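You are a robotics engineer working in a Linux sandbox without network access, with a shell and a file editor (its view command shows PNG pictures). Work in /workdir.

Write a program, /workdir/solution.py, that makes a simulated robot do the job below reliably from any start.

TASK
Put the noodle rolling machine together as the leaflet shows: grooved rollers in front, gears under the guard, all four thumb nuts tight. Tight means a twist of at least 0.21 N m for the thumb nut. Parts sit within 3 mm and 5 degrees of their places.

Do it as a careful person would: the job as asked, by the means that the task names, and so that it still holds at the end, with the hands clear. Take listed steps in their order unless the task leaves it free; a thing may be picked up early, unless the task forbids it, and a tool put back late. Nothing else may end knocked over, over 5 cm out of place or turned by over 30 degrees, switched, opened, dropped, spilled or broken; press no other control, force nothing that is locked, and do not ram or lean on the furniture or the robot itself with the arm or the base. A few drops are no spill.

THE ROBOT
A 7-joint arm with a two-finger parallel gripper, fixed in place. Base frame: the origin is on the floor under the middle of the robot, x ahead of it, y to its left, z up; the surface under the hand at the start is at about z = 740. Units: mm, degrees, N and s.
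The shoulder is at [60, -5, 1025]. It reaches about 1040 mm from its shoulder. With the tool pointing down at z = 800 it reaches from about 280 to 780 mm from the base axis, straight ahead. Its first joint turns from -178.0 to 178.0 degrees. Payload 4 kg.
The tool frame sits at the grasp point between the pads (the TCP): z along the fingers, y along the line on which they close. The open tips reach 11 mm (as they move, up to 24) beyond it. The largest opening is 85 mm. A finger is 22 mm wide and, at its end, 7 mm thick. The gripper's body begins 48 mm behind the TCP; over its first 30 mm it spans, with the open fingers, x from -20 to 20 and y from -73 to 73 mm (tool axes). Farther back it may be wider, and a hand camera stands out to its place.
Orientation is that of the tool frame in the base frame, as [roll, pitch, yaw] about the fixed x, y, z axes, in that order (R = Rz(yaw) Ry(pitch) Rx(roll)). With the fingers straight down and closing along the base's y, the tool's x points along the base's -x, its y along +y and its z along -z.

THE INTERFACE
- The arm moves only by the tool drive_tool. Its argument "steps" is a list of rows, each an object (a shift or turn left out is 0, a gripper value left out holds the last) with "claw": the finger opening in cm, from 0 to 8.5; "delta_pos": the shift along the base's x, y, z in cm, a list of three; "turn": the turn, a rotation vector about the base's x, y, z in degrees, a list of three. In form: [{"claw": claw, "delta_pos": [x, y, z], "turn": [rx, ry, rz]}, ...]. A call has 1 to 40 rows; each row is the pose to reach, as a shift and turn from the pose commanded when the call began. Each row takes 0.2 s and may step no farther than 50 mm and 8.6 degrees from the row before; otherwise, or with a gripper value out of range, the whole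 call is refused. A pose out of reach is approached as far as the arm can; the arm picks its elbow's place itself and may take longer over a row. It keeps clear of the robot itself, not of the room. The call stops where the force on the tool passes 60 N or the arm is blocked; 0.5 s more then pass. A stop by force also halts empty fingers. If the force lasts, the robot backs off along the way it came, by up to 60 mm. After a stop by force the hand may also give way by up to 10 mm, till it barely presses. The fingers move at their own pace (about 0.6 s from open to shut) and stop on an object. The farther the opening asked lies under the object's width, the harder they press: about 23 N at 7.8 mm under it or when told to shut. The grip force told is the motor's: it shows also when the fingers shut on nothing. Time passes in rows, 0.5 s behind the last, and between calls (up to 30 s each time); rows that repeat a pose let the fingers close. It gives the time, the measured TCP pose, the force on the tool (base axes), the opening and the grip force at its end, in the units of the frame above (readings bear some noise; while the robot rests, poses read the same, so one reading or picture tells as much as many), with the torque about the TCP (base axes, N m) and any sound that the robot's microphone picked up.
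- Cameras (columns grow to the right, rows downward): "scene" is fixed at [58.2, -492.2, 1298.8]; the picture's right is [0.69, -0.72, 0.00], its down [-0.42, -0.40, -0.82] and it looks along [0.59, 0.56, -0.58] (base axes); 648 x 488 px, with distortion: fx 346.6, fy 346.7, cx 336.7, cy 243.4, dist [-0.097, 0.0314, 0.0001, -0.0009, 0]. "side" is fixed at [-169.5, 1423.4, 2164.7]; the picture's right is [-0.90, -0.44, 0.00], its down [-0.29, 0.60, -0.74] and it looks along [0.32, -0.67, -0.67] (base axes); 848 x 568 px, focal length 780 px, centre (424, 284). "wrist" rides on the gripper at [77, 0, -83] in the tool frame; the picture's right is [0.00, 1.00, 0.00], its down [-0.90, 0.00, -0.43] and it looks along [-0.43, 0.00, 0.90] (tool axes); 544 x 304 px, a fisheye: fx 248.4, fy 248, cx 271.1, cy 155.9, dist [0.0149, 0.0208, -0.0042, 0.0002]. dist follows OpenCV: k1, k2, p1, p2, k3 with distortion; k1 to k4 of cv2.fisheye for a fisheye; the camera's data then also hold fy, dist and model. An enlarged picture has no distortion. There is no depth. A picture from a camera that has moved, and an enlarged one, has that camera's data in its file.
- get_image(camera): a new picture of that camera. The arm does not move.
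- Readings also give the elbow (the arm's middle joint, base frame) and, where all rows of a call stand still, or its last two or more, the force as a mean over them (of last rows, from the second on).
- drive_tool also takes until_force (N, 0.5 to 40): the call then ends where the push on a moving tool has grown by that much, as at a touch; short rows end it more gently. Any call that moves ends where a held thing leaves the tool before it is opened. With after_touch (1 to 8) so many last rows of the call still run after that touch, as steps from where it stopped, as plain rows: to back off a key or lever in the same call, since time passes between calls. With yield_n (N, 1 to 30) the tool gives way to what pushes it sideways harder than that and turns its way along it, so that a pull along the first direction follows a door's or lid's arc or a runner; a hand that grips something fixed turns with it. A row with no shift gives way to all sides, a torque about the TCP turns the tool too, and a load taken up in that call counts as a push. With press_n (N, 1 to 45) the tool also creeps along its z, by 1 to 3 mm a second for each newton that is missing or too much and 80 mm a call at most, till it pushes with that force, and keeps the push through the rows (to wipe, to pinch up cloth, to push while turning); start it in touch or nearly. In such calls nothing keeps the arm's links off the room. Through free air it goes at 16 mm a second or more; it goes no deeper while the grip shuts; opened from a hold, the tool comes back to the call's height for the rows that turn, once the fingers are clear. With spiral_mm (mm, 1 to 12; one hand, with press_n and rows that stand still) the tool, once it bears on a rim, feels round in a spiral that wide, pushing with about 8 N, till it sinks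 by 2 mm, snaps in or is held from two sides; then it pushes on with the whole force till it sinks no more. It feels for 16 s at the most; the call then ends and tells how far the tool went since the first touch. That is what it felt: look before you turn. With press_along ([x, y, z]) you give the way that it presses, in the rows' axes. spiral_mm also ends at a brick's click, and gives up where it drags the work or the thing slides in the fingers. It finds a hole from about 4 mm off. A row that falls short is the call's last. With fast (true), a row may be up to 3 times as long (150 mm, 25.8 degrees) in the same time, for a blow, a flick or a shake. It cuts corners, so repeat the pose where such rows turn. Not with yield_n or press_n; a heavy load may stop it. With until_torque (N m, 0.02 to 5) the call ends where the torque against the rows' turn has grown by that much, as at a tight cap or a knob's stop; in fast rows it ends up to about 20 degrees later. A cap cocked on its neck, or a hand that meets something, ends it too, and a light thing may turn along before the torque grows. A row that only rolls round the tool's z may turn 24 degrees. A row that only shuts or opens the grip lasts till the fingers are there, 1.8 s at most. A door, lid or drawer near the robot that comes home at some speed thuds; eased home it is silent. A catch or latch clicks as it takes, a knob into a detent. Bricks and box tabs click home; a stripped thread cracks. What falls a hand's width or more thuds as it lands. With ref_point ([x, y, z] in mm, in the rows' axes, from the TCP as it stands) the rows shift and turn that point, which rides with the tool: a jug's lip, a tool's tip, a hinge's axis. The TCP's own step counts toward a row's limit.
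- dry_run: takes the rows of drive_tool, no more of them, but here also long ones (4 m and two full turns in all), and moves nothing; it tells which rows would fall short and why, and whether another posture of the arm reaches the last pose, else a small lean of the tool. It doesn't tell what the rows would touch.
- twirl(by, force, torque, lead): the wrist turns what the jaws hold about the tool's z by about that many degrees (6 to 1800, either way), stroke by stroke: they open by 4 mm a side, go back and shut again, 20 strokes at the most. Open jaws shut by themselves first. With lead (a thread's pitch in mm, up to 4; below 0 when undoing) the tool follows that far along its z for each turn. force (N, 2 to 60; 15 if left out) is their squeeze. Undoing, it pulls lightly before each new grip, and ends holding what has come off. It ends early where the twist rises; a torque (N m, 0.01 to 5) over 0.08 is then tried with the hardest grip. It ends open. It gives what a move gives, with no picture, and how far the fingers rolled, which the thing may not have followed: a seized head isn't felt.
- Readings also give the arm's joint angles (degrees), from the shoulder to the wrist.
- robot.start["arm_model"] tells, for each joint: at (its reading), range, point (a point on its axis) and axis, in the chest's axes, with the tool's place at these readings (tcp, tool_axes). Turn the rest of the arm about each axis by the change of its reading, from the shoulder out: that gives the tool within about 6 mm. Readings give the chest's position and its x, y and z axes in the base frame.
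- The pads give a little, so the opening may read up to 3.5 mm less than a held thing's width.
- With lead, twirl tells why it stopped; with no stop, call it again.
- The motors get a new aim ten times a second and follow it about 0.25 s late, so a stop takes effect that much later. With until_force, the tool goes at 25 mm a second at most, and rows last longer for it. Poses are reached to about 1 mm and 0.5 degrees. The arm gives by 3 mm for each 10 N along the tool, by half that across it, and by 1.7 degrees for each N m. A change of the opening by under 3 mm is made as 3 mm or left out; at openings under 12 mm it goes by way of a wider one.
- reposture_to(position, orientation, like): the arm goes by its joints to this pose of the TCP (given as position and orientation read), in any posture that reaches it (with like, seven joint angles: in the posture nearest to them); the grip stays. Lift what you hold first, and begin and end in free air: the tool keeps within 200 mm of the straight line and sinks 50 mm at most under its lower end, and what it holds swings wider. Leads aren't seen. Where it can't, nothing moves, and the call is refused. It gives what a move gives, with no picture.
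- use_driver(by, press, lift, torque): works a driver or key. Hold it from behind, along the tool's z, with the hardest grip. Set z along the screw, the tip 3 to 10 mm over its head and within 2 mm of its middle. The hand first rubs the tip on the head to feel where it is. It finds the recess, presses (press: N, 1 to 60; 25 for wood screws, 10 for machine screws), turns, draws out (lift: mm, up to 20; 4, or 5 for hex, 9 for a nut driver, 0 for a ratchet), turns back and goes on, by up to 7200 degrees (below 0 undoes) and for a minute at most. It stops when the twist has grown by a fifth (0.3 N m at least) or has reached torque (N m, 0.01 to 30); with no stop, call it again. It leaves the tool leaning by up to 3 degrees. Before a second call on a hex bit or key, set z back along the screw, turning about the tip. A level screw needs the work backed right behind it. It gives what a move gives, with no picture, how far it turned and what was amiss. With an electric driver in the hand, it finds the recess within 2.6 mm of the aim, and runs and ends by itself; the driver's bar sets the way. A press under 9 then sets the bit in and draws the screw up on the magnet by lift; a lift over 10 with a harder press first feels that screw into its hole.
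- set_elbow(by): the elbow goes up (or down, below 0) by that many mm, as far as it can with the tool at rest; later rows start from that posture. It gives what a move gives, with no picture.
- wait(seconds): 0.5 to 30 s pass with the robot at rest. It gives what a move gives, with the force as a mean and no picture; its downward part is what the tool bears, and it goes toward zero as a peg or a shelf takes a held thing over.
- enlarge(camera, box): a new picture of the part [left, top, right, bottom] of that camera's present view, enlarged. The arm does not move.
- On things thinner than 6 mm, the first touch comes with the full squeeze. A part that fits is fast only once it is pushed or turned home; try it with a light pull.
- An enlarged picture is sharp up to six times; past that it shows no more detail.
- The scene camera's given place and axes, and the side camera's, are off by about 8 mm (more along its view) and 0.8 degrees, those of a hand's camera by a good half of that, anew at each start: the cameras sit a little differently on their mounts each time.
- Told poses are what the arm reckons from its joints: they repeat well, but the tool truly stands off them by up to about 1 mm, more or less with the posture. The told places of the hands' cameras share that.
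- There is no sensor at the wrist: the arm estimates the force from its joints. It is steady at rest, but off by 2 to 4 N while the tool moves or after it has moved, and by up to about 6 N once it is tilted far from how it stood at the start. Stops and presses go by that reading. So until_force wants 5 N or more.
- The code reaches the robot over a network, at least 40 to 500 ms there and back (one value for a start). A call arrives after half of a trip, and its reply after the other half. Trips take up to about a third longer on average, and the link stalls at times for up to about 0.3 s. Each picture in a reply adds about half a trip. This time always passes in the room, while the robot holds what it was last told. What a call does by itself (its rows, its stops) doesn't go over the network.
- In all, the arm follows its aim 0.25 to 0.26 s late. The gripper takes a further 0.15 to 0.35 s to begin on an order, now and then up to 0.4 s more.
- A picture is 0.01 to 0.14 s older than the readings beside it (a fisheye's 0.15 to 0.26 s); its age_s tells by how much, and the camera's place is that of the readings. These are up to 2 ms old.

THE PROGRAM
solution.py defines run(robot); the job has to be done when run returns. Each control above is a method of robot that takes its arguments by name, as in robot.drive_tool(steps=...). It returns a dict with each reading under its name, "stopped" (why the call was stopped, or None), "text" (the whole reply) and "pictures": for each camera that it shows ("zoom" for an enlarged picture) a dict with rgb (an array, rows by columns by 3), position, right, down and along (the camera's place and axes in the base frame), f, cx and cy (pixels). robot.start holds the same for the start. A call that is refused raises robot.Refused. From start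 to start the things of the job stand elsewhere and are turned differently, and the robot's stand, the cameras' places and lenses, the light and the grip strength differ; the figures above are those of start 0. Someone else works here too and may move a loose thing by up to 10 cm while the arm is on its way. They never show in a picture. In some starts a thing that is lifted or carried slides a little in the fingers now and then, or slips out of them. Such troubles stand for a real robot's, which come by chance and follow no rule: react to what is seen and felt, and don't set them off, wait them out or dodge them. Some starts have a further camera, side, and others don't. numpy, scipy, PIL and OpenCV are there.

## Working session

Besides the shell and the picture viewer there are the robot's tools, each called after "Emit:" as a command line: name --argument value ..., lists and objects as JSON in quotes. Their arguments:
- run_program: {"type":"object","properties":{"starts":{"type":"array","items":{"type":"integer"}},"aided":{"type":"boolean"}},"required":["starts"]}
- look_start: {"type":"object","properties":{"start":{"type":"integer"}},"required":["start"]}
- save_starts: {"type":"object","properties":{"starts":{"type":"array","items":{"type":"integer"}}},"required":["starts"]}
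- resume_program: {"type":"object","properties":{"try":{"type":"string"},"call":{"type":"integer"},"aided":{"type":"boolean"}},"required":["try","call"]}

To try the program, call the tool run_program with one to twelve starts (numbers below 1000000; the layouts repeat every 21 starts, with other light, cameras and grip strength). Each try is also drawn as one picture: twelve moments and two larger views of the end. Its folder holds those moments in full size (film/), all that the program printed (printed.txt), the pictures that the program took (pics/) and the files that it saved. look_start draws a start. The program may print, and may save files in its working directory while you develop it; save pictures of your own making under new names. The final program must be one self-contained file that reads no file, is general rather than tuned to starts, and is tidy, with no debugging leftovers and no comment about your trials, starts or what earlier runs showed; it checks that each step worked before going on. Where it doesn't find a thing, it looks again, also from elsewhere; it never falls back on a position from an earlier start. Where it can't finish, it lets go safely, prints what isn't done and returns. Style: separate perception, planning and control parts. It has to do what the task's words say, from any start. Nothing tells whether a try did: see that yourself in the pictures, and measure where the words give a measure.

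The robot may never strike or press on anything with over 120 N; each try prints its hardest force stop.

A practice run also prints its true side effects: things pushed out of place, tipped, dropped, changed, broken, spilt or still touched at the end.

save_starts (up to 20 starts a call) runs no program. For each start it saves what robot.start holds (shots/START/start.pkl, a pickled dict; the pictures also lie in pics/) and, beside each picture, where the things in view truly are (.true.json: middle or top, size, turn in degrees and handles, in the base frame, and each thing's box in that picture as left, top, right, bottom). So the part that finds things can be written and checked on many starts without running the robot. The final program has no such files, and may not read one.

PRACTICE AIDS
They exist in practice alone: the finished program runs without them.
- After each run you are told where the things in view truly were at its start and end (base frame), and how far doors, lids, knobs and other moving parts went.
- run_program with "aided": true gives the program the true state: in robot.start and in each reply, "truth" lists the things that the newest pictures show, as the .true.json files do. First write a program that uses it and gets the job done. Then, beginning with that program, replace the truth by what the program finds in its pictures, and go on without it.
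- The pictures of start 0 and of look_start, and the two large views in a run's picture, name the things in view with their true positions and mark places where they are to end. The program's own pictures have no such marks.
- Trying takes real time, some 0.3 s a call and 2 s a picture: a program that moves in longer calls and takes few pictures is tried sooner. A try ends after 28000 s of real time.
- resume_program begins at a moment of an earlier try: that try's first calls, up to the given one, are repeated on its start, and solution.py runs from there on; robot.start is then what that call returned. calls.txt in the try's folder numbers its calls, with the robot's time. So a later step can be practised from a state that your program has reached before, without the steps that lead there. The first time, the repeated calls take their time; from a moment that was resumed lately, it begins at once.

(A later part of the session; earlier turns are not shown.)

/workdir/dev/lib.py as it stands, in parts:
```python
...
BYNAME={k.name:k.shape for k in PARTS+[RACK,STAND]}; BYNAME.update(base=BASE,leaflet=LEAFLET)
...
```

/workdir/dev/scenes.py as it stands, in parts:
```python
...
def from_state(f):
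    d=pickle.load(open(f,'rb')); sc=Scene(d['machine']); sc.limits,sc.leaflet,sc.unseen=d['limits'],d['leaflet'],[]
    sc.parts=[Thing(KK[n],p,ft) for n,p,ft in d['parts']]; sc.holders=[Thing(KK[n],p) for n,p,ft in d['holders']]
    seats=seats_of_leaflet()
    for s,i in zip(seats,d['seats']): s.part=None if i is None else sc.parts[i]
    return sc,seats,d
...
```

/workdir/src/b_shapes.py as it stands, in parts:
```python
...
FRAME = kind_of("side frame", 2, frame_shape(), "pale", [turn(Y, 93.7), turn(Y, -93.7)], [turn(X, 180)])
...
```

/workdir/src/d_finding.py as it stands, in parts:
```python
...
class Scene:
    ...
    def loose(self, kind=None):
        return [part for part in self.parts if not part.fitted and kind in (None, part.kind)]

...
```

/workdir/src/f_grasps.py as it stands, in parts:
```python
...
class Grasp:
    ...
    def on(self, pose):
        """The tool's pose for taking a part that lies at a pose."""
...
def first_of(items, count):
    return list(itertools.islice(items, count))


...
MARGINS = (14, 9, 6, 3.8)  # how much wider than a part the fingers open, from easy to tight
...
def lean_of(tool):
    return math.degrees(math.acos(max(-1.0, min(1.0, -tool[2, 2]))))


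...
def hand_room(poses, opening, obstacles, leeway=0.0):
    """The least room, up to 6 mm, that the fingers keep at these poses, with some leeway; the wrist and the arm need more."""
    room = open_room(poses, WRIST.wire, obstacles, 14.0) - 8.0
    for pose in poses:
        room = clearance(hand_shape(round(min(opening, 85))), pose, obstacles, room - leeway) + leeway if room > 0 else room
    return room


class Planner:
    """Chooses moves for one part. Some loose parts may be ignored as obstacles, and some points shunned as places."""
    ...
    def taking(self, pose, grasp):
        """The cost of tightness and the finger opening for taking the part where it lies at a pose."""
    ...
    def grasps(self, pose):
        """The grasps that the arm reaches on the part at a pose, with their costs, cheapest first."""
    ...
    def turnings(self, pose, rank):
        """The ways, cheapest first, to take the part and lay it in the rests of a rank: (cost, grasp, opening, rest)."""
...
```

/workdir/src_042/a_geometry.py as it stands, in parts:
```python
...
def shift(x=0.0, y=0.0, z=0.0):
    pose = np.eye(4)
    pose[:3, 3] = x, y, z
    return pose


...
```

View /workdir/pics/a.png

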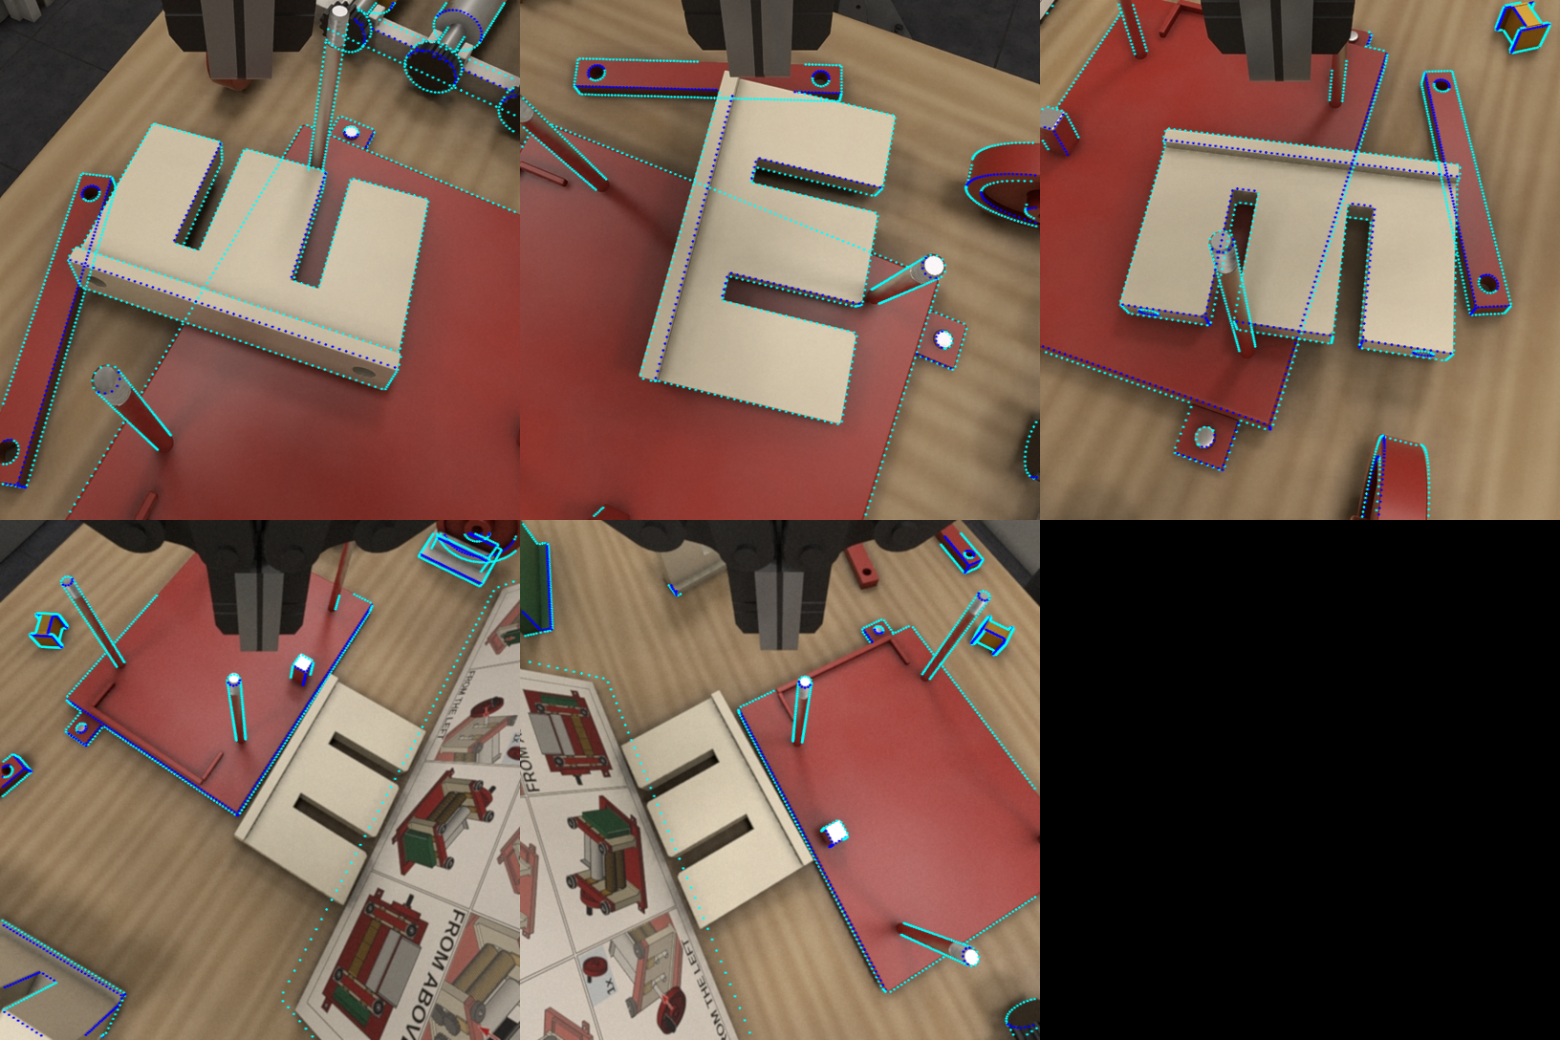

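```bash
cd /workdir; for s in 2 5 7 9; do echo == $s; grep -E "<-|DROP|SETBACK|found|closed|hold" runs/047_start$s/log.txt | cut -c1-150 | grep -v "hold 0.9[0-9] \[ *-\?0\.[0-9 ]* *-\?0\.[0-9 ]* *-\?0\." | awk '{printf "%s\n",$0}' | grep -vE "closed 18\.[01]" ; done
```

```text
== 2
[41] left frame <- side frame [675.34 -85.83 787.96] seat w 18 32.0 lean 0 skew 0 t 68.0
[51] DROP side frame frac 0.94 at [  3.02  67.52 200.18]
[51] SETBACK the side frame slipped out of the fingers
[62]   found side frame [620.78 166.51 782.69] 1 True m95
[72]   found side frame [621.15 166.48 782.47] 1 True m90
[72] left frame <- side frame [621.15 166.48 782.47] bench w 46.4 50.199999999999996 lean 36 skew 0 t 189.8
[83]   closed 46.8 27.6 [-0.22  0.26  0.49  0.12 -0.    0.11] [-1.   0.6 -1.4]
[87]   hold 1.01 [ 0.62  0.13 -0.51 -0.21  0.35 -0.  ] width 46.8 F [-3.   0.2 -5.8]
[92] left frame <- side frame [ 665.96 -140.48  787.91] seat w 18 32.0 lean 0 skew 0 t 257.1
[103] DROP side frame frac 0.95 at [  1.78  67.68 199.48]
[103] SETBACK the side frame slipped out of the fingers
[115]   found side frame [603.09 185.32 801.92] 0 True m92
[125]   found side frame [603.69 185.05 802.21] 0 True m95
[125] left frame <- side frame [603.69 185.05 802.21] seat w 18 32.0 lean 0 skew 0 t 354.1
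[148] right frame <- side frame [706.15 574.26 787.42] bench w 46.4 50.199999999999996 lean 60 skew 0 t 424.4
[159]   closed 46.8 27.9 [-0.02  0.33  0.4  -0.07 -0.16 -0.23] [-3.5  2.2 -1. ]
[166]   hold 1.02 [0.15 0.14 0.08 0.17 0.17 0.24] width 46.8 F [-2.7  1.2 -6.6]
[171] right frame <- side frame [ 672.41 -114.99  787.65] seat w 18 32.0 lean 0 skew 0 t 475.7
[182] DROP side frame frac 0.64 at [  46.37 -177.15  199.47]
[182] SETBACK the side frame slipped out of the fingers
[188]   found side frame [ 590.54 -111.26  759.7 ] 1 True m95
[199]   found side frame [ 591.12 -111.82  759.48] 1 True m94
[199] right frame <- side frame [ 591.12 -111.82  759.48] bench w 46.4 50.199999999999996 lean 28 skew 0 t 559.1
[212]   closed 46.8 27.7 [ 0.64 -0.04  0.16  0.1  -0.19  0.03] [-0.5  0.5 -1.6]
[216]   hold 1.01 [ 0.34  0.11  0.05 -0.11  0.35  0.03] width 46.8 F [-0.9 -0.8 -6.1]
[221] right frame <- side frame [ 672.14 -115.59  787.79] seat w 18 32.0 lean 0 skew 0 t 630.4
[232] DROP side frame frac 0.71 at [  35.25 -154.7   200.  ]
[232] SETBACK the side frame slipped out of the fingers
[238]   found side frame [ 659.96 -106.73  753.04] 1 False m96
[238] right frame <- side frame [ 659.96 -106.73  753.04] bench w 46.4 50.199999999999996 lean 19 skew 0 t 662.1
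[246]   closed 46.8 28.3 [ 0.41  0.25 -0.09  0.09 -0.11 -0.06] [ 0.3 -0.7 -2.2]
[250]   hold 1.00 [ 0.52  0.12 -0.3  -0.17 -0.24  0.19] width 46.8 F [-2.9 -0.1 -7.3]
[255] right frame <- side frame [ 761.09 -355.74  788.39] seat w 18 32.0 lean 20 skew 0 t 702.3
== 5
[39] left frame <- side frame [ 459.22 -414.41  787.73] seat w 18 32.0 lean 0 skew 0 t 82.8
[45]   closed 17.9 36.1 [ 0.35  0.08  0.11 -0.12  0.27  0.33] [ 0.5 -0.7  0. ]
[49] DROP side frame frac 0.56 at [ 39.04 -97.99 199.34]
[49] SETBACK the side frame slipped out of the fingers
[55]   found side frame [ 441.73 -366.44  753.19] 1 False m60
[66]   found side frame [ 441.36 -366.08  765.07] 1 True m90
[71]   found bearing block [ 366.12 -336.92  753.14] 2 False m85
[76] left frame <- side frame [ 441.36 -366.08  765.07] bench w 46.4 50.199999999999996 lean 19 skew 0 t 233.3
[90]   closed 46.7 35.8 [-0.48  0.54 -0.61 -0.1  -0.13 -0.17] [-0.1 -1.   0.2]
[99] left frame <- side frame [ 278.7  -606.74  786.98] seat w 18 32.0 lean 0 skew 0 t 283.3
[106]   closed 17.9 35.2 [ 0.02  0.05  0.39  0.25 -0.01  0.12] [-0.2 -0.7  0.6]
[110] DROP side frame frac 0.77 at [ 19.63 -69.5  198.97]
[110] SETBACK the side frame slipped out of the fingers
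[116]   found side frame [ 433.13 -357.55  766.74] 1 True m98
[127]   found side frame [ 432.18 -357.29  765.58] 1 True m81
[127] left frame <- side frame [ 432.18 -357.29  765.58] bench w 46.4 50.199999999999996 lean 22 skew 0 t 375.2
[139]   closed 46.7 35.1 [-0.62  0.71 -0.87 -0.13  0.06  0.11] [-0.4 -1.9  3.9]
[143]   hold 1.01 [-0.94 -0.5   2.93 -0.3   3.98 -0.09] width 46.7 F [ 0.6 -1.9 -3.8]
[148] left frame <- side frame [ 278.48 -606.57  786.94] seat w 18 32.0 lean 0 skew 0 t 451.9
[155]   closed 17.9 35.9 [-0.17  0.46 -0.23 -0.09 -0.09  0.23] [-0.6 -0.4  2.1]
[170] right frame <- side frame [ 680.09 -291.34  787.88] seat w 18 32.0 lean 0 skew 0 t 511.8
[176]   closed 17.9 36.1 [ 0.28  0.27 -0.6   0.01  0.08  0.07] [-0.5 -1.2  2.4]
[180] DROP side frame frac 0.35 at [117.58  11.45 102.62]
[180] SETBACK the side frame slipped out of the fingers
[185]   found side frame [ 670.75 -282.26  773.88] 1 True m96
[195]   found side frame [ 670.63 -282.54  774.11] 1 True m95
[195] right frame <- side frame [ 670.63 -282.54  774.11] bench w 46.4 50.199999999999996 lean 5 skew 0 t 601.9
[205]   closed 46.7 35.5 [-0.25  0.55 -0.8  -0.14 -0.28 -0.27] [2.4 0.  2.5]
[206] SETBACK the side frame slipped out of the fingers
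[213]   found side frame [ 674.79 -294.28  759.99] 1 True m91
[224]   found side frame [ 674.87 -294.65  760.4 ] 1 True m92
[224] right frame <- side frame [ 674.87 -294.65  760.4 ] bench w 46.4 50.199999999999996 lean 10 skew 0 t 733.4
[237]   closed 46.7 35.8 [-0.27 -0.43 -1.04 -0.07 -0.14  0.32] [ 0.  -0.4  5.1]
[241]   hold 1.01 [-0.34 -0.39 -0.27  0.02  0.43 -0.19] width 46.7 F [ 0.5 -0.9 -3.6]
[246] right frame <- side frame [ 279.36 -605.91  786.86] seat w 18 32.0 lean 0 skew 0 t 811.8
[253]   closed 17.9 35.8 [ 0.    0.02  0.16  0.03 -0.01  0.1 ] [-0.3 -0.1  1.5]
[257] DROP side frame frac 0.85 at [  11.39 -143.22  199.15]
[257] SETBACK the side frame slipped out of the fingers
[263]   found bearing block [ 427.27 -297.77  753.09] 2 False m55
[274]   found side frame [ 429.3  -382.86  767.09] 1 True m96
[274]   found bearing block [ 425.53 -298.07  748.22] 2 True m97
[274]   found bearing block [ 435.86 -297.2   773.46] 0 True m64
[284]   found side frame [ 429.07 -382.75  767.18] 1 True m92
[300]   found bearing block [ 427.34 -297.77  753.01] 2 True m89
[318] right frame <- side frame [ 429.07 -382.75  767.18] bench w 46.4 50.199999999999996 lean 36 skew 0 t 1066.3
[330]   closed 46.7 35.2 [-0.27  0.24  0.15 -0.06  0.14 -0.2 ] [-0.5 -3.   1.2]
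[334]   hold 1.01 [-0.43 -0.41  0.23  0.07 -0.06  0.23] width 46.7 F [-0.2 -3.1 -5.5]
[338] SETBACK the side frame isn't where it was
[344]   found side frame [ 385.18 -414.64  798.87] 0 True m93
[344]   found bearing block [ 362.08 -339.77  758.95] 0 True m99
[354]   found side frame [ 385.35 -414.85  799.63] 0 True m88
[365]   found bearing block [ 359.96 -337.65  751.95] 0 False m99
[365] right frame <- side frame [ 385.35 -414.85  799.63] bench w 18 32.0 lean 2 skew 0 t 1227.2
[372]   closed 17.9 35.5 [-0.31  0.19 -0.34  0.07 -0.05 -0.12] [ 1.3 -0.6  0.5]
[380] right frame <- side frame [ 427.86 -416.1   787.67] seat w 18 32.0 lean 0 skew 0 t 1270.1
[386]   closed 17.9 36.2 [-0.04  0.44 -0.16  0.16 -0.15 -0.25] [-0.2 -1.   2.2]
== 7
[42] left frame <- feed table [306.73 635.36 771.39] bench w 53 67.0 lean 0 skew 0 t 70.6
[48]   closed 52.7 26.4 [-0.38 -0.52 -0.49  0.11 -0.36 -0.13] [ 0.3  0.  -0.7]
[51]   hold 1.05 [-0.12 -0.52  0.16 -0.22 -0.63  0.49] width 52.7 F [ 0.   0.  -3.4]
[56] left frame <- side frame [541.14 422.75 787.34] seat w 18 32.0 lean 0 skew 0 t 127.4
[66] DROP side frame frac 0.40 at [  71.64 -149.53  200.31]
[66] SETBACK the side frame slipped out of the fingers
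[71]   found side frame [530.5  432.07 787.39] 0 False m84
[71] left frame <- side frame [530.5  432.07 787.39] seat w 18 32.0 lean 0 skew 0 t 158.3
[81] DROP side frame frac 0.47 at [  63.74 -114.02  199.22]
[81] SETBACK the side frame slipped out of the fingers
[86]   found side frame [560.27 491.44 752.58] 1 False m95
[86] left frame <- side frame [662.57 359.84 787.59] seat w 18 32.0 lean 10 skew 0 t 189.3
[96] DROP side frame frac 0.50 at [  82.84 -182.59  199.83]
[96] SETBACK the side frame slipped out of the fingers
[102]   found side frame [540.14 319.4  762.  ] 1 True m96
[113]   found side frame [540.32 319.04 761.83] 1 True m88
[118] left frame <- side frame [560.27 491.44 752.58] bench w 46.4 50.199999999999996 lean 26 skew 0 t 314.0
[131]   closed 46.9 26.8 [-0.26 -0.06  0.06 -0.36  0.07 -0.26] [-0.3 -1.3 -1.2]
[139] left frame <- side frame [763.8  402.07 752.19] bench w 46.4 50.199999999999996 lean 26 skew 0 t 353.6
[150]   closed 46.9 26.9 [ 0.22 -0.19  0.03 -0.07  0.45  0.14] [0.5 1.3 0.6]
[153]   hold 1.01 [ 0.78 -0.12  0.47  0.16 -0.12 -0.08] width 46.9 F [ 0.8  0.3 -6.1]
[158] left frame <- side frame [762.99 402.01 752.17] bench w 46.4 50.199999999999996 lean 26 skew 0 t 378.2
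[169]   closed 46.9 26.6 [-0.87 -0.25  0.17 -0.06  0.04  0.14] [-0.5  0.8 -2.1]
[177] left frame <- side frame [763.17 401.6  752.48] bench w 46.4 50.199999999999996 lean 26 skew 0 t 404.6
[187]   closed 46.9 26.7 [ 0.44  0.06  0.23  0.14  0.   -0.05] [-1.  -1.6 -0.8]
[190]   hold 1.00 [ 0.34 -0.21  0.32  0.03 -0.22 -0.11] width 46.9 F [-2.2 -0.3 -7.3]
[195] left frame <- side frame [762.96 400.98 752.15] bench w 46.4 50.199999999999996 lean 26 skew 0 t 428.7
[208]   closed 46.9 26.7 [ 0.93  0.27 -0.37  0.01 -0.04 -0.22] [-1.4  0.  -1.2]
[216] left frame <- side frame [763.16 402.29 752.35] bench w 46.4 50.199999999999996 lean 26 skew 0 t 457.2
[226]   closed 46.9 26.6 [ 1.39  0.15 -1.04 -0.17 -0.12 -0.05] [-0.9 -1.   2.6]
[229]   hold 1.00 [ 0.48 -0.1   0.5   0.24  0.15  0.09] width 46.9 F [-2.1 -1.5 -6.4]
[234] left frame <- side frame [764.59 401.99 752.58] bench w 46.4 50.199999999999996 lean 26 skew 0 t 482.1
[245]   closed 46.9 26.9 [-0.92  0.43  0.05  0.17  0.08  0.09] [-0.9  1.3 -3.2]
[248]   hold 1.01 [ 0.05 -0.2   0.52 -0.05 -0.24 -0.07] width 46.9 F [ 0.  -0.3 -6.7]
[253] left frame <- side frame [540.32 319.04 761.83] seat w 46.4 50.199999999999996 lean 21 skew 0 t 507.8
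[263]   closed 46.9 26.9 [-0.15  0.39 -0.22  0.09  0.17  0.03] [-2.1 -2.5  3. ]
[268]   hold 1.01 [ 0.52 -0.32 -0.09 -0.07  0.11 -0.03] width 46.9 F [ 0.4 -1.2 -6.9]
[275] SETBACK stopped while withdrawing
[276] left frame <- side frame [297.61 550.16 801.41] seat w 18 32.0 lean 0 skew 0 t 566.6
[284] SETBACK stopped while withdrawing
[287] right frame <- side frame [763.07 401.61 752.36] bench w 46.4 50.199999999999996 lean 26 skew 0 t 584.8
[299]   closed 46.9 27.3 [-0.03 -0.15  0.27 -0.04  0.22  0.07] [-0.5 -0.4  1.5]
[308] right frame <- side frame [572.5  337.94 752.36] seat w 46.4 50.199999999999996 lean 34 skew 0 t 619.9
[320]   closed 46.9 26.5 [-0.21 -0.   -0.48  0.13 -0.03 -0.04] [-0.1 -0.8  0.9]
[324] DROP side frame frac 0.70 at [  44.15 -204.02  144.73]
[324] SETBACK the side frame slipped out of the fingers
[330]   found side frame [517.5  379.96 787.5 ] 0 False m84
[330]   found bearing block [450.57 308.3  751.4 ] 0 False m92
[330] right frame <- side frame [517.5  379.96 787.5 ] seat w 18 32.0 lean 0 skew 0 t 662.0
[340] DROP side frame frac 0.80 at [   9.49 -111.74  199.29]
[340] SETBACK the side frame slipped out of the fingers
[351]   found side frame [443.34 410.   807.4 ] 0 True m94
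[360]   found side frame [443.28 409.94 807.7 ] 0 True m87
[360] right frame <- side frame [443.28 409.94 807.7 ] seat w 18 32.0 lean 0 skew 0 t 756.2
[370] DROP side frame frac 0.33 at [   3.25 -112.23  201.88]
[370] SETBACK the side frame slipped out of the fingers
[382]   found side frame [430.56 413.34 807.55] 0 True m94
[391]   found side frame [430.68 413.28 807.98] 0 True m88
[391] right frame <- side frame [430.68 413.28 807.98] seat w 18 32.0 lean 0 skew 0 t 876.9
== 9
[40] left frame <- side frame [684.91 189.81 787.02] seat w 18 32.0 lean 0 skew 0 t 87.9
[46]   closed 17.9 27.4 [-0.48 -0.09  0.28 -0.26 -0.26  0.05] [ 0.4 -0.2  0.3]
[50] DROP side frame frac 0.84 at [ 13.43  17.25 199.59]
[50] SETBACK the side frame slipped out of the fingers
[56]   found side frame [439.2  344.34 779.94] 1 True m95
[67]   found side frame [439.18 344.72 779.76] 1 True m94
[67] left frame <- side frame [439.18 344.72 779.76] bench w 46.4 50.199999999999996 lean 36 skew 0 t 213.8
[77]   closed 46.8 26.7 [ 0.34 -0.1  -0.26  0.26  0.24  0.15] [ 1.  -0.2  0.2]
[81]   hold 1.02 [-0.04 -0.16  0.07 -0.43 -0.08 -0.15] width 46.8 F [ 0.5  0.4 -6. ]
[86] left frame <- side frame [-31.88 618.9  786.98] seat w 18 32.0 lean 0 skew 0 t 290.0
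[93]   closed 17.9 27.0 [ 0.57 -0.29 -0.31  0.11 -0.17 -0.02] [0.6 0.8 0. ]
[97] DROP side frame frac 0.32 at [-102.67  405.59  133.17]
[97] SETBACK the side frame slipped out of the fingers
[103]   found side frame [-38.   592.41 752.42] 1 False m96
[103] left frame <- side frame [652.31 240.2  786.98] seat w 18 32.0 lean 0 skew 0 t 327.3
[110]   closed 17.9 26.8 [-0.14 -0.44 -0.28 -0.1   0.06  0.  ] [0.3 1.6 0.4]
[123] right frame <- side frame [-38.   592.41 752.42] bench w 46.4 50.199999999999996 lean 34 skew 0 t 389.7
[136]   closed 46.8 26.6 [ 0.29 -0.1  -0.29  0.    0.11 -0.17] [-0.2 -0.5 -0.5]
[140]   hold 1.01 [ 0.02 -0.07  0.16 -0.14 -0.19  0.07] width 46.8 F [-0.2  0.5 -5.7]
[145] right frame <- side frame [-31.62 618.17 787.  ] seat w 18 32.0 lean 0 skew 0 t 438.4
[152]   closed 17.9 26.4 [ 0.42 -0.09 -0.33  0.06 -0.2   0.26] [-0.6  1.2  0.6]
[156] DROP side frame frac 0.96 at [ -2.03 -67.66 199.99]
[156] SETBACK the side frame slipped out of the fingers
[169]   found side frame [450.93 392.02 782.3 ] 1 True m94
[179]   found side frame [450.69 391.81 782.06] 1 True m91
[179] right frame <- side frame [450.69 391.81 782.06] bench w 46.4 50.199999999999996 lean 13 skew 0 t 552.4
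[186]   closed 46.8 27.0 [ 0.34  0.14 -0.99  0.39 -0.08 -0.1 ] [-0.4 -0.6  2.2]
[194] right frame <- side frame [-31.61 618.84 752.24] bench w 46.4 50.199999999999996 lean 34 skew 0 t 618.4
[202]   closed 46.8 26.1 [-0.18  0.24 -0.54  0.11 -0.    0.02] [-0.6  0.1 -0.4]
[206]   hold 1.02 [-0.45 -0.    2.77  0.11  4.17 -0.03] width 46.8 F [ 0.2  0.9 -6. ]
[211] right frame <- side frame [-31.62 618.67 787.16] seat w 18 32.0 lean 0 skew 0 t 659.6
[218]   closed 17.9 26.9 [ 0.09 -0.12  0.11  0.01  0.11  0.01] [-0.6  0.3  1.2]
[222] DROP side frame frac 0.78 at [-33.32  69.03 199.82]
[222] SETBACK the side frame slipped out of the fingers
[228]   found side frame [195.18 473.41 791.12] 1 True m93
[238] SETBACK no free path
[239] right frame <- side frame [195.18 473.41 791.12] bench w 46.4 50.199999999999996 lean 32 skew 0 t 768.0
[251]   closed 46.8 27.1 [-0.31 -0.17 -0.49  0.   -0.11  0.2 ] [0.2 0.3 0. ]
[255]   hold 0.99 [-0.32 -0.05  1.73 -0.15  3.24 -0.19] width 46.8 F [-0.5  1.  -5. ]
[260] right frame <- side frame [-31.27 617.89 787.18] seat w 18 32.0 lean 0 skew 0 t 812.2
[267]   closed 17.9 26.5 [ 0.36 -0.24 -0.24 -0.38 -0.1   0.23] [-1.3  0.5  1. ]
```

```bash
cd /workdir/dev; export OMP_NUM_THREADS=1; cat > t_6.py <<'E'
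from scenes import *
sc,seats,d=from_state('/workdir/runs/047_start6/s/103.pkl')
part=sc.loose(FRAME)[0]; print(part.pose, FRAME.rank(part.pose))
P=Planner(sc,part)
for c,g in P.grasps(part.pose):
    tool=g.on(part.pose); poses=[tool@shift(z=-b) for b in (0,15,35,60)]
    print('w',g.width,'cost %.1f'%c,'lean %.0f'%lean_of(tool),P.taking(part.pose,g),'own',[round(hand_room(poses[:2],g.width+m,[part.body]),1) for m in MARGINS],
      [(SHN.get(id(s)),round(hand_room(poses,g.width+6,[(s,T)]),1)) for SHN in [{id(v):k for k,v in BYNAME.items()}] for s,T in P.obstacles if hand_room(poses,g.width+6,[(s,T)])<5])
for rank in range(2):
    t=first_of(P.turnings(part.pose,rank),5); print(rank,[(round(x[0],1),x[1].width,round(lean_of(part.pose@x[1].tool))) for x in t])
E
timeout 500 python t_6.py; grep -n "LEAFLET" -B1 -A3 ../src/b_shapes.py | head -40; grep -n "def chart" -A32 ../src/d_finding.py; grep -n "def obstacles" -A12 ../src/d_finding.py
```

```text
[[  -0.05    0.69    0.73  518.93]
 [   0.04    0.73   -0.69 -404.62]
 [  -1.      0.     -0.06  755.2 ]
 [   0.      0.      0.      1.  ]] 1
w 46.4 cost 3.4 lean 4 (inf, None) own [np.float64(-0.5), np.float64(-0.4), np.float64(0.1), np.float64(1.1)] [('leaflet', np.float64(-12.5))]
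w 46.4 cost 3.6 lean 11 (inf, None) own [np.float64(-0.5), np.float64(-0.5), np.float64(0.1), np.float64(1.1)] [('base', np.float64(-8.0))]
0 []
1 []
212-STAND = kind_of("wheel stand", 1, wheel_stand_shape(), "pale")
213:LEAFLET, ROLLERS = leaflet_shape(), (GROOVED, SMOOTH, DRIVE)
214-PARTS = [GUARD, WHEEL, BAR, FRAME, GROOVED, DRIVE, SMOOTH, FEED_TABLE, BLOCK, NUT]
215-
216-
242:    def chart(self, views):
243-        """Finds the bench's edges and the leaflet in views from above."""
244-        self.limits, self.leaflet = np.array(bench_limits(views, self.machine)), find_leaflet(views, self.machine)
245-        self.unseen = []
246-
247-    def area_round(self, point, reach):
248-        """The part of the bench round a point: a level frame and its ranges of x and y."""
249-        middle = np.clip(apply(inverse(self.bench), point)[:2], self.limits[:, 0] + 60, self.limits[:, 1] - 60)
250-        return self.bench @ shift(*middle), *np.clip(self.limits - middle[:, None], -reach, reach)
251-
252-    def forget(self, part, last_seen):
253-        self.parts.remove(part)
254-        self.last_seen[part.kind] = last_seen
255-        self.unreviewed.append(last_seen)
256-
257-    def plausible(self, thing):
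258-        """Whether a thing can be where it seems to be: on the bench, in free room, and not twice looked for in vain."""
259-        behind, aside, _ = apply(inverse(self.leaflet), thing.middle)
260-        return (self.inland(thing.middle) > 5 and (behind < 0 or abs(aside) > 205)
261-                and sum(np.linalg.norm((thing.pose - miss)[:3, 2:] * [40, 1]) < 20 for miss in self.misses) < 2
262-                and all(np.linalg.norm(thing.middle - other.middle) > 15 for other in self.parts if other.kind is thing.kind)
263-                and (thing.kind in (RACK, STAND) or clearance(*thing.body, self.bodies(), 0.0) > (-4 if thing.merit < 0.8 else -10)))
264-
265-    def admit(self, found, least):
266-        """Takes over the things found that match well enough, as long as some are missing; gives the new parts."""
267-        known = len(self.parts)
268-        for thing in found:
269-            if thing.merit > least and self.missing(thing.kind) and self.plausible(thing):
270-                (self.parts if thing.kind in PARTS else self.holders).append(thing)
271-                note('  found', thing.kind.name, thing.middle, thing.kind.rank(thing.pose), thing.perched, 'm%d' % (100 * thing.merit)) if self.last_seen else None  # DEV
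272-        return self.parts[known:]
273-
274-    def prune(self, views):
214:    def obstacles(self, *without):
215-        """Everything that the hand must keep clear of, but for the bench top."""
216-        room = [(WALL, self.bench @ shift(self.limits[0, 1])), ROBOT_STAND]
217-        return self.bodies(*without) + room + [(block_of_room(*box), self.machine) for box in self.unseen]
218-
219-    def surroundings(self, *without):
220-        return self.obstacles(*without) + [(BENCH, self.bench)]
221-
222-    def inland(self, points):
223-        """How far points are from the bench's edge."""
224-        local = apply(inverse(self.bench), points)[..., :2]
225-        return np.minimum(local - self.limits[:, 0], self.limits[:, 1] - local).min(-1)
226-
```

```bash
cd /workdir; sed -n 1,125p src/b_shapes.py | grep -nE "def frame_shape" -A16; grep -n "def leaflet_shape" -A12 src/b_shapes.py; grep -n "def hand_shape" -A22 src/b_shapes.py; cat src/e_reach.py | sed -n 1,75p; grep -E "^\[(26[0-9]|27[0-9]|28[0-7])\]" runs/047_start7/log.txt | cut -c1-200
```

```text
32:def frame_shape():
33-    wall = (-9, 9)
34-    solids = [Box((-15, 15), (-78, 78), (0, 7)), Box(wall, (-78, 78), (7, 27))]
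35-    solids += [Box(wall, tooth, (27, FRAME_TOP)) for tooth in ((-78, -36.8), (-23.2, 23.2), (36.8, 78))]
36-    return Shape(solids, [bore(2, (0, s * STUD_X, FRAME_TOP), 1, 4.7) for s in SIGNS], colour="pale")
37-
38-
39-def bar_shape():
40-    return Shape([Box((-8.9, 8.9), (-78, 78), (0, 12))],
41-                 [bore(2, (0, s * STUD_X, 12), 1, 4.9) for s in SIGNS], 2.0, "red")
42-
43-
44-def block_shape():
45-    flanges = [Box((s * 9.7, s * 12.4), (-11, 11), (0, 22), 0.9) for s in SIGNS]
46-    return Shape(flanges + [Box((-9.7, 9.7), (-5.8, 5.8), (0, 21.9), 0.3)], (), 1.2, "brass")
47-
48-
91:def leaflet_shape():
92-    """The board, upright in its own frame, and the room that its prop takes behind it."""
93-    return Shape([Box((0, 3), (-210, 210), (0, 297)),
94-                  Box((3, 170), (-134, 134), (20, 295), colour="steel", drawn=False)], step=8.0)
95-
96-
97-def tip_reach(opening):
98-    """How far the finger tips stand beyond the TCP at an opening."""
99-    return np.sqrt(57.5 ** 2 - (opening / 2 - 5.7) ** 2) - 33.2
100-
101-
102-@functools.lru_cache(maxsize=None)
103-def hand_shape(opening):
103:def hand_shape(opening):
104-    """The gripper's fingers and palm in the tool frame."""
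105-    pad, tip = opening / 2, tip_reach(opening)
106-    solids = [Box((-20, 20), (-42, 42), (-85, -56), drawn=False),
107-              Rod(2, (0, 0, 0), (-140, -78), 38.5, drawn=False)]
108-    knuckle = np.array([58 + 0.05 * opening, -63 - 0.28 * opening])
109-    for s in SIGNS:
110-        steps = [(11, 0, 7.3, 37.5, 0), (8, 7, 10.7, 38, 5), (8, 7, 14, 38, 8), (8, 7, 18, 40, 18),
111-                 (10, 5, 24, 45, 30), (15, 1, 31, 57, 39)]
112-        solids += [Box((-wide, wide), (s * (pad + inner), s * (pad + outer)), (tip - far, tip - near), drawn=False)
113-                   for wide, inner, outer, far, near in steps]
114-        for part in (0.35, 0.7, 1.0):
115-            y, z = (1 - part) * np.array([pad + 25, tip - 51]) + part * knuckle
116-            inner = (1 - part) * pad + part * 8
117-            solids.append(Box((-20, 20), (s * inner, s * (y + 6)), (z - 12, z + 5), drawn=False))
118-    return Shape(solids, step=4.0)
119-
120-
121-def wrist_shape():
122-    """What rides behind the gripper: the wrist, the camera and the other attachments."""
123-    boxes = [((62, 104), (-16, 16), (-118, -76)), ((30, 80), (-10, 10), (-135, -100)),
124-             ((30, 82), (-47, 47), (-190, -140)), ((-60, -35), (-16, 16), (-138, -90))]
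125-    return Shape([Rod(2, (0, 0, 0), (-355, -140), 48, drawn=False)] + [Box(*box, drawn=False) for box in boxes], step=7.0)


# ======================================================================================
# Planning: reach, paths and viewpoints
# ======================================================================================

SHOULDER = np.array([60.0, 0.0, 1025.0])
UPPER_ARM, FOREARM, WRIST_TO_TCP = 420.8, 314.4, 309.5
OUTWARD = frame((0, 0, 0), X, -Y, -Z)


def corner_angle(a, b, opposite):
    return math.acos(max(-1.0, min(1.0, (a * a + b * b - opposite ** 2) / (2 * a * b))))


class Posture:
    """How the arm, elbow up, reaches a tool pose."""

    def __init__(self, tool):
        self.wrist = place_of(tool) - WRIST_TO_TCP * tool[:3, 2]
        offset = self.wrist - SHOULDER
        self.stretch, self.radius = math.hypot(*offset), math.hypot(*offset[:2])
        azimuth, slope = math.atan2(offset[1], offset[0]), math.atan2(self.radius, offset[2])
        upper = slope - corner_angle(UPPER_ARM, self.stretch, FOREARM)
        fore = slope + corner_angle(FOREARM, self.stretch, UPPER_ARM)
        out = np.array([math.cos(azimuth), math.sin(azimuth), 0.0])
        self.elbow = SHOULDER + UPPER_ARM * (math.sin(upper) * out + math.cos(upper) * Z)
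        local = np.array([math.cos(fore) * out - math.sin(fore) * Z, (-out[1], out[0], 0.0),
                          math.sin(fore) * out + math.cos(fore) * Z]) @ tool[:3, :3]
        self.joints = np.degrees([azimuth, upper, 0.0, fore - upper, -math.atan2(local[1, 2], local[0, 2]),
                                  math.acos(min(local[2, 2], 1.0)), math.atan2(local[2, 1], local[2, 0])])

    def wrist_strain(self):
        """0 for an easy pose, 1 where the wrist is nearly straight or swung far round."""
        return max(0.0, (35 - self.joints[5]) / 20, (abs(self.joints[4]) - 70) / 55)

    def strain(self):
        """0 for an easy pose, 1 at the limit of a joint or of the reach."""
        limits = [(self.stretch, 660, 722), (self.radius, 230, 150), (self.stretch, 330, 265),
                  (self.joints[5], 100, 114), (abs(self.joints[6]), 120, 165), (self.joints[1], 14, 4)]
        return max(self.wrist_strain(), *((value - easy) / (limit - easy) for value, easy, limit in limits))

    def links(self):
        """Points on the middle lines of the upper arm and the forearm."""
        return np.vstack([np.linspace(self.elbow, end, 6) for end in (self.wrist, (self.elbow + SHOULDER) / 2)])


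def stance_of(tool, roll=None):
    """A pose as its offset from the shoulder, two leans, and a twist that is unwound as the last joint is."""
    offset = place_of(tool) - SHOULDER
    local = turn(Z, -bearing(offset)) @ tool
    lean = unit(np.cross(local[:3, 2], Z)) * angle_between(-Z, local[:3, 2])
    roll = Posture(tool).joints[6] if roll is None else roll
    spin = roll + wrap(bearing((turn(lean, -1.0) @ local)[:3, 0]) - roll)
    return np.r_[offset, lean[:2], spin]


def pose_of(stance):
    return (shift(*SHOULDER + stance[:3]) @ turn(Z, bearing(stance)) @ turn([*stance[3:5], 0], 1.0)
            @ turn(Z, stance[5]) @ OUTWARD)


def home_pose(tool, lean=0.0):
    """A pose high in free air, in the direction of a given one; the tool may lean outward about the wrist."""
    home = pose_of(np.r_[400 * heading(np.clip(bearing(stance_of(tool)), -45, 45)) + 95 * Z, 0, 0, 0])
    return home @ shift(z=-WRIST_TO_TCP) @ turn(Y, lean) @ shift(z=WRIST_TO_TCP)


def stances_through(corners):
    """Stances on the straight ways between some, about a finger's width apart."""
    legs = [corners[:1]]
    for a, b in zip(corners, corners[1:]):
        turning = np.linalg.norm((b - a)[3:5]) + abs(b[5] + bearing(b) - a[5] - bearing(a))
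        legs.append(np.linspace(a, b, int(np.ceil(max(np.linalg.norm((b - a)[:3]), 3 * turning) / 22)) + 1)[1:])
    return np.vstack(legs)
[262]   at grasp [-0.36  0.47  0.39  0.09  0.17  0.03] None
[263]   closed 46.9 26.9 [-0.15  0.39 -0.22  0.09  0.17  0.03] [-2.1 -2.5  3. ]
[268]   hold 1.01 [ 0.52 -0.32 -0.09 -0.07  0.11 -0.03] width 46.9 F [ 0.4 -1.2 -6.9]
[269]   machine [-0.02 -0.35 -0.01  0.    0.    0.01]
[270]   aimed [ 0.02  0.31  0.01  0.13 -0.01 -0.1 ]
[273]     push left -0.1 off [-0.05  0.29  0.19] F [-0.1  0.8 -1.3] None
[275] SETBACK stopped while withdrawing
[276] left frame <- side frame [297.61 550.16 801.41] seat w 18 32.0 lean 0 skew 0 t 566.6
[280]   see side frame 0.92 [-0.28 -0.23 -0.14  0.4   0.13 -0.  ]
[282]   at grasp [ 0.42  0.17 -0.04 -0.06  0.01  0.19] None
[283]   closed 18.0 26.6 [ 0.28  0.03 -0.04 -0.16  0.01  0.19] [ 0.7  0.1 -0.8]
[284] SETBACK stopped while withdrawing
[286]   TRUE side frame [298.0, 550.0, 801.0] 135.0 m [ 0. 79. 47.]
[286]   inspect 0.92 [ 0.2  -0.91 -0.05 -0.01 -0.02 -0.15]
[287]   inspect 0.92 [ 0.02 -0.43 -0.06  0.   -0.01 -0.19]
[287] right frame <- side frame [763.07 401.61 752.36] bench w 46.4 50.199999999999996 lean 26 skew 0 t 584.8
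```

```bash
cd /workdir; grep -E "^(27[3-9]|28[0-6]) " runs/047_start7/q.txt | sed 's/ q=.*F=/ F=/' | cut -c1-330; grep -n "def way_out" -A14 src/e_reach.py; sed -n 75,180p src/e_reach.py
```

```text
273 drive_tool t=560.1 [316.1, 532.5, 803.0] [-179.7, -75.1, 134.7] F=[-0.1, 0.8, -1.3] w=46.9 
274 drive_tool t=563.0 [315.9, 532.6, 803.0] [-179.7, -74.9, 134.7] F=[-0.4, -1.8, -1.3] w=54.4 
275 drive_tool t=565.2 [347.1, 499.4, 816.9] [175.4, -77.8, 138.9] F=[-0.3, -0.2, -2.8] w=53.0 stopped in row 7: the force on the tool passed its limit at 79 N (the readings are from after the stop); the commanded pose is now the measured one
276 drive_tool t=566.6 [348.8, 498.2, 821.2] [170.6, -80.4, 143.5] F=[-2.7, 4.7, -5.5] w=46.2 stopped in row 4: the force on the tool passed its limit at 78 N (the readings are from after the stop); the commanded pose is now the measured one
277 drive_tool t=568.1 [350.9, 496.1, 822.0] [171.7, -79.9, 142.5] F=[-2.1, 0.8, -2.5] w=32.0 
278 drive_tool t=573.4 [297.9, 550.2, 917.1] [-179.8, 0.0, 44.8] F=[-1.1, -0.1, -1.2] w=32.0 
279 set_elbow t=574.8 [298.2, 550.0, 918.2] [-179.8, 0.2, 44.8] F=[-0.3, -0.3, -2.6] w=32.0 
281 drive_tool t=576.7 [298.2, 551.3, 881.6] [179.8, 0.5, 44.8] F=[0.7, -0.6, -1.2] w=32.0 
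282 drive_tool t=579.2 [298.7, 550.9, 837.5] [179.8, 0.5, 44.8] F=[0.6, -0.7, -0.9] w=32.0 
283 drive_tool t=581.0 [298.5, 550.9, 837.5] [179.7, 0.5, 44.8] F=[0.7, 0.1, -0.8] w=18.0 
284 drive_tool t=583.1 [294.4, 541.0, 880.4] [-170.4, 2.1, 44.8] F=[1.6, 2.6, -4.8] w=18.4 stopped in row 7: the arm was blocked; the commanded pose is now the measured one
285 drive_tool t=584.8 [295.0, 540.1, 965.0] [-170.3, 2.0, 44.3] F=[-0.8, -0.1, -0.7] w=0.0 stopped in row 6: the held thing left the tool; the commanded pose is now the measured one
125:def way_out(tool, direction, cloud, obstacles, least=0.0):
126-    """The pose after a straight retreat into free air; at the end of the reach, the tool leans a little to get on."""
127-    best, stretch = tool, Posture(tool).stretch
128-    for distance in np.arange(10, 200, 10):
129-        pose = within_reach(moved(tool, distance * direction), max(720, stretch - 1), distance / 12)
130-        if not min(252, stretch) <= Posture(pose).stretch <= max(724, stretch):
131-            break
132-        best = pose
133-        if distance >= least and open_room([pose], cloud, obstacles, 24.0) >= 24.0:
134-            break
135-    return best
136-
137-
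138-def plan_path(start, roll, goal, cloud, obstacles, risk, lean):
139-    """The cheapest route that keeps clear of the obstacles, and if it can, of the wrist's dead point.
    return np.vstack(legs)


def routes(first, last):
    """Ways from one stance to another: low and then up, or up, across and down; some pass with the tool upright."""
    def placed(stance, height, radius=np.inf):
        scale = min(1.0, radius / np.hypot(*stance[:2]))
        return np.r_[scale * stance[:2], max(height, stance[2]), stance[3:]]

    back = (first - last)[:2]
    for lift, short, side in itertools.product((0, 30, 70), (130, 200, 280), (0, -45, 45)):
        if np.linalg.norm(back) > short and last[2] > first[2] + lift:
            below = np.r_[last[:2] + short * heading(bearing(back) + side)[:2], first[2] + lift, last[3:]]
            yield [first, placed(first, below[2]), below, placed(below, last[2]), last]
    for lift, radius in itertools.product((-300, -40, 0, 40, 90, 150, 230, 320), (1000, 650, 520, 400)):
        height = max(first[2], last[2]) + lift
        a, b = placed(first, height, radius), placed(last, height, radius)
        middle = (a + b) / 2
        middle[:2] = unit(middle[:2]) * (np.hypot(*a[:2]) + np.hypot(*b[:2])) / 2
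        upright = placed(middle, height, 560) * [1, 1, 1, 0, 0, 1]
        for step, via in itertools.product((30, 1000), ([], [middle], [upright])):
            up, down = (placed(end, min(height, end[2] + step)) for end in (first, last))
            yield [first, up, a, *via, b, down, last]


def open_room(poses, cloud, obstacles, enough):
    """The least room, roughly, that a cloud of points in the tool frame and the arm keep over the poses."""
    points = np.vstack([apply(pose, cloud) for pose in poses])
    links = np.vstack([Posture(pose).links() for pose in poses])
    for shape, there in obstacles:
        enough = shape.nearest(apply(inverse(there), points), enough)
        if shape is not ROBOT_STAND[0]:
            enough = shape.nearest(apply(inverse(there), links), enough + 55) - 55
    return enough


def hand_cloud(opening):
    return np.vstack([hand_shape(round(opening)).sketch, WRIST.sketch])


def within_reach(tool, longest, most):
    """The pose, leaned about the TCP by so many degrees at most if its wrist is too far from the shoulder."""
    posture, place = Posture(tool), place_of(tool)
    if posture.stretch <= longest or not most:
        return tool
    lever = np.cross(posture.wrist - place, unit(SHOULDER - posture.wrist))
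    lean = np.degrees(1.1 * (posture.stretch - longest) / max(np.linalg.norm(lever), 1.0))
    return moved(turn(unit(lever), min(lean, most)) @ moved(tool, -place), place)


def way_out(tool, direction, cloud, obstacles, least=0.0):
    """The pose after a straight retreat into free air; at the end of the reach, the tool leans a little to get on."""
    best, stretch = tool, Posture(tool).stretch
    for distance in np.arange(10, 200, 10):
        pose = within_reach(moved(tool, distance * direction), max(720, stretch - 1), distance / 12)
        if not min(252, stretch) <= Posture(pose).stretch <= max(724, stretch):
            break
        best = pose
        if distance >= least and open_room([pose], cloud, obstacles, 24.0) >= 24.0:
            break
    return best


def plan_path(start, roll, goal, cloud, obstacles, risk, lean):
    """The cheapest route that keeps clear of the obstacles, and if it can, of the wrist's dead point.

    The risk adds to the cost of a route's points. The tool may lean by so many more degrees to reach them.
    """
    ends = [Posture(start), Posture(goal)]
    wanted = min(open_room([pose], cloud, obstacles, 30.0) for pose in (start, goal)) - 2
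    shortest, longest = min(250, ends[0].stretch - 14), max(722, *(end.stretch + 1 for end in ends))
    steepest, hardest = min(4, ends[0].joints[1] - 1), max(1.15, *(end.wrist_strain() + 0.05 for end in ends))
    ways = [stances_through(corners) for corners in routes(stance_of(start, roll), stance_of(goal))]
    costs = [len(way) + np.abs(np.diff(way[:, :3], axis=0)).sum() / 1000 + risk(SHOULDER + way[:, :3]).sum() for way in ways]
    best = (min(wanted - 3, 8), None)
    for k in np.unique(np.round(costs, 3), return_index=True)[1]:
        poses = [start] + [within_reach(pose_of(stance), longest - 2, lean) for stance in ways[k][1:-1]] + [goal]
        postures = [Posture(pose) for pose in poses]
        smooth = max(posture.wrist_strain() for posture in postures) < hardest
        if (all(shortest < posture.stretch < longest and posture.joints[1] > steepest for posture in postures)
                and (smooth or best[0] < wanted) and open_room(poses[::5], cloud, obstacles, 30.0) >= best[0]):
            room = min(open_room(poses, cloud, obstacles, 30.0), wanted)
            if room == wanted and smooth:
                return poses
            best = max(best, (room, poses), key=lambda item: item[0])
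    return best[1]


def viewpoint(mount, point, distance, side, slant, aim):
    """The tool pose whose camera looks at a point from a side (a bearing), slanted from the vertical.

    The line of sight makes the angle aim with the fingers.
    """
    tool = turn(Z, side) @ turn(Y, slant - aim) @ OUTWARD
    eye = point + distance * (turn(Z, side) @ turn(Y, slant))[:3, 2]
    return moved(tool, eye - apply(tool, place_of(mount)))


def best_viewpoint(mount, point, options, cloud, obstacles):
    """The cheapest reachable and clear one of (cost, distance, side, slant, aim)."""
    tools = [(cost, viewpoint(mount, point, *option)) for cost, *option in options]
    rated = [(cost + Posture(tool).strain(), tool) for cost, tool in tools if Posture(tool).strain() < 0.95]
    for _, tool in sorted(rated, key=lambda item: item[0]):
        if open_room([tool], cloud, obstacles, 25.0) >= 25.0:
            return tool
    return None
```

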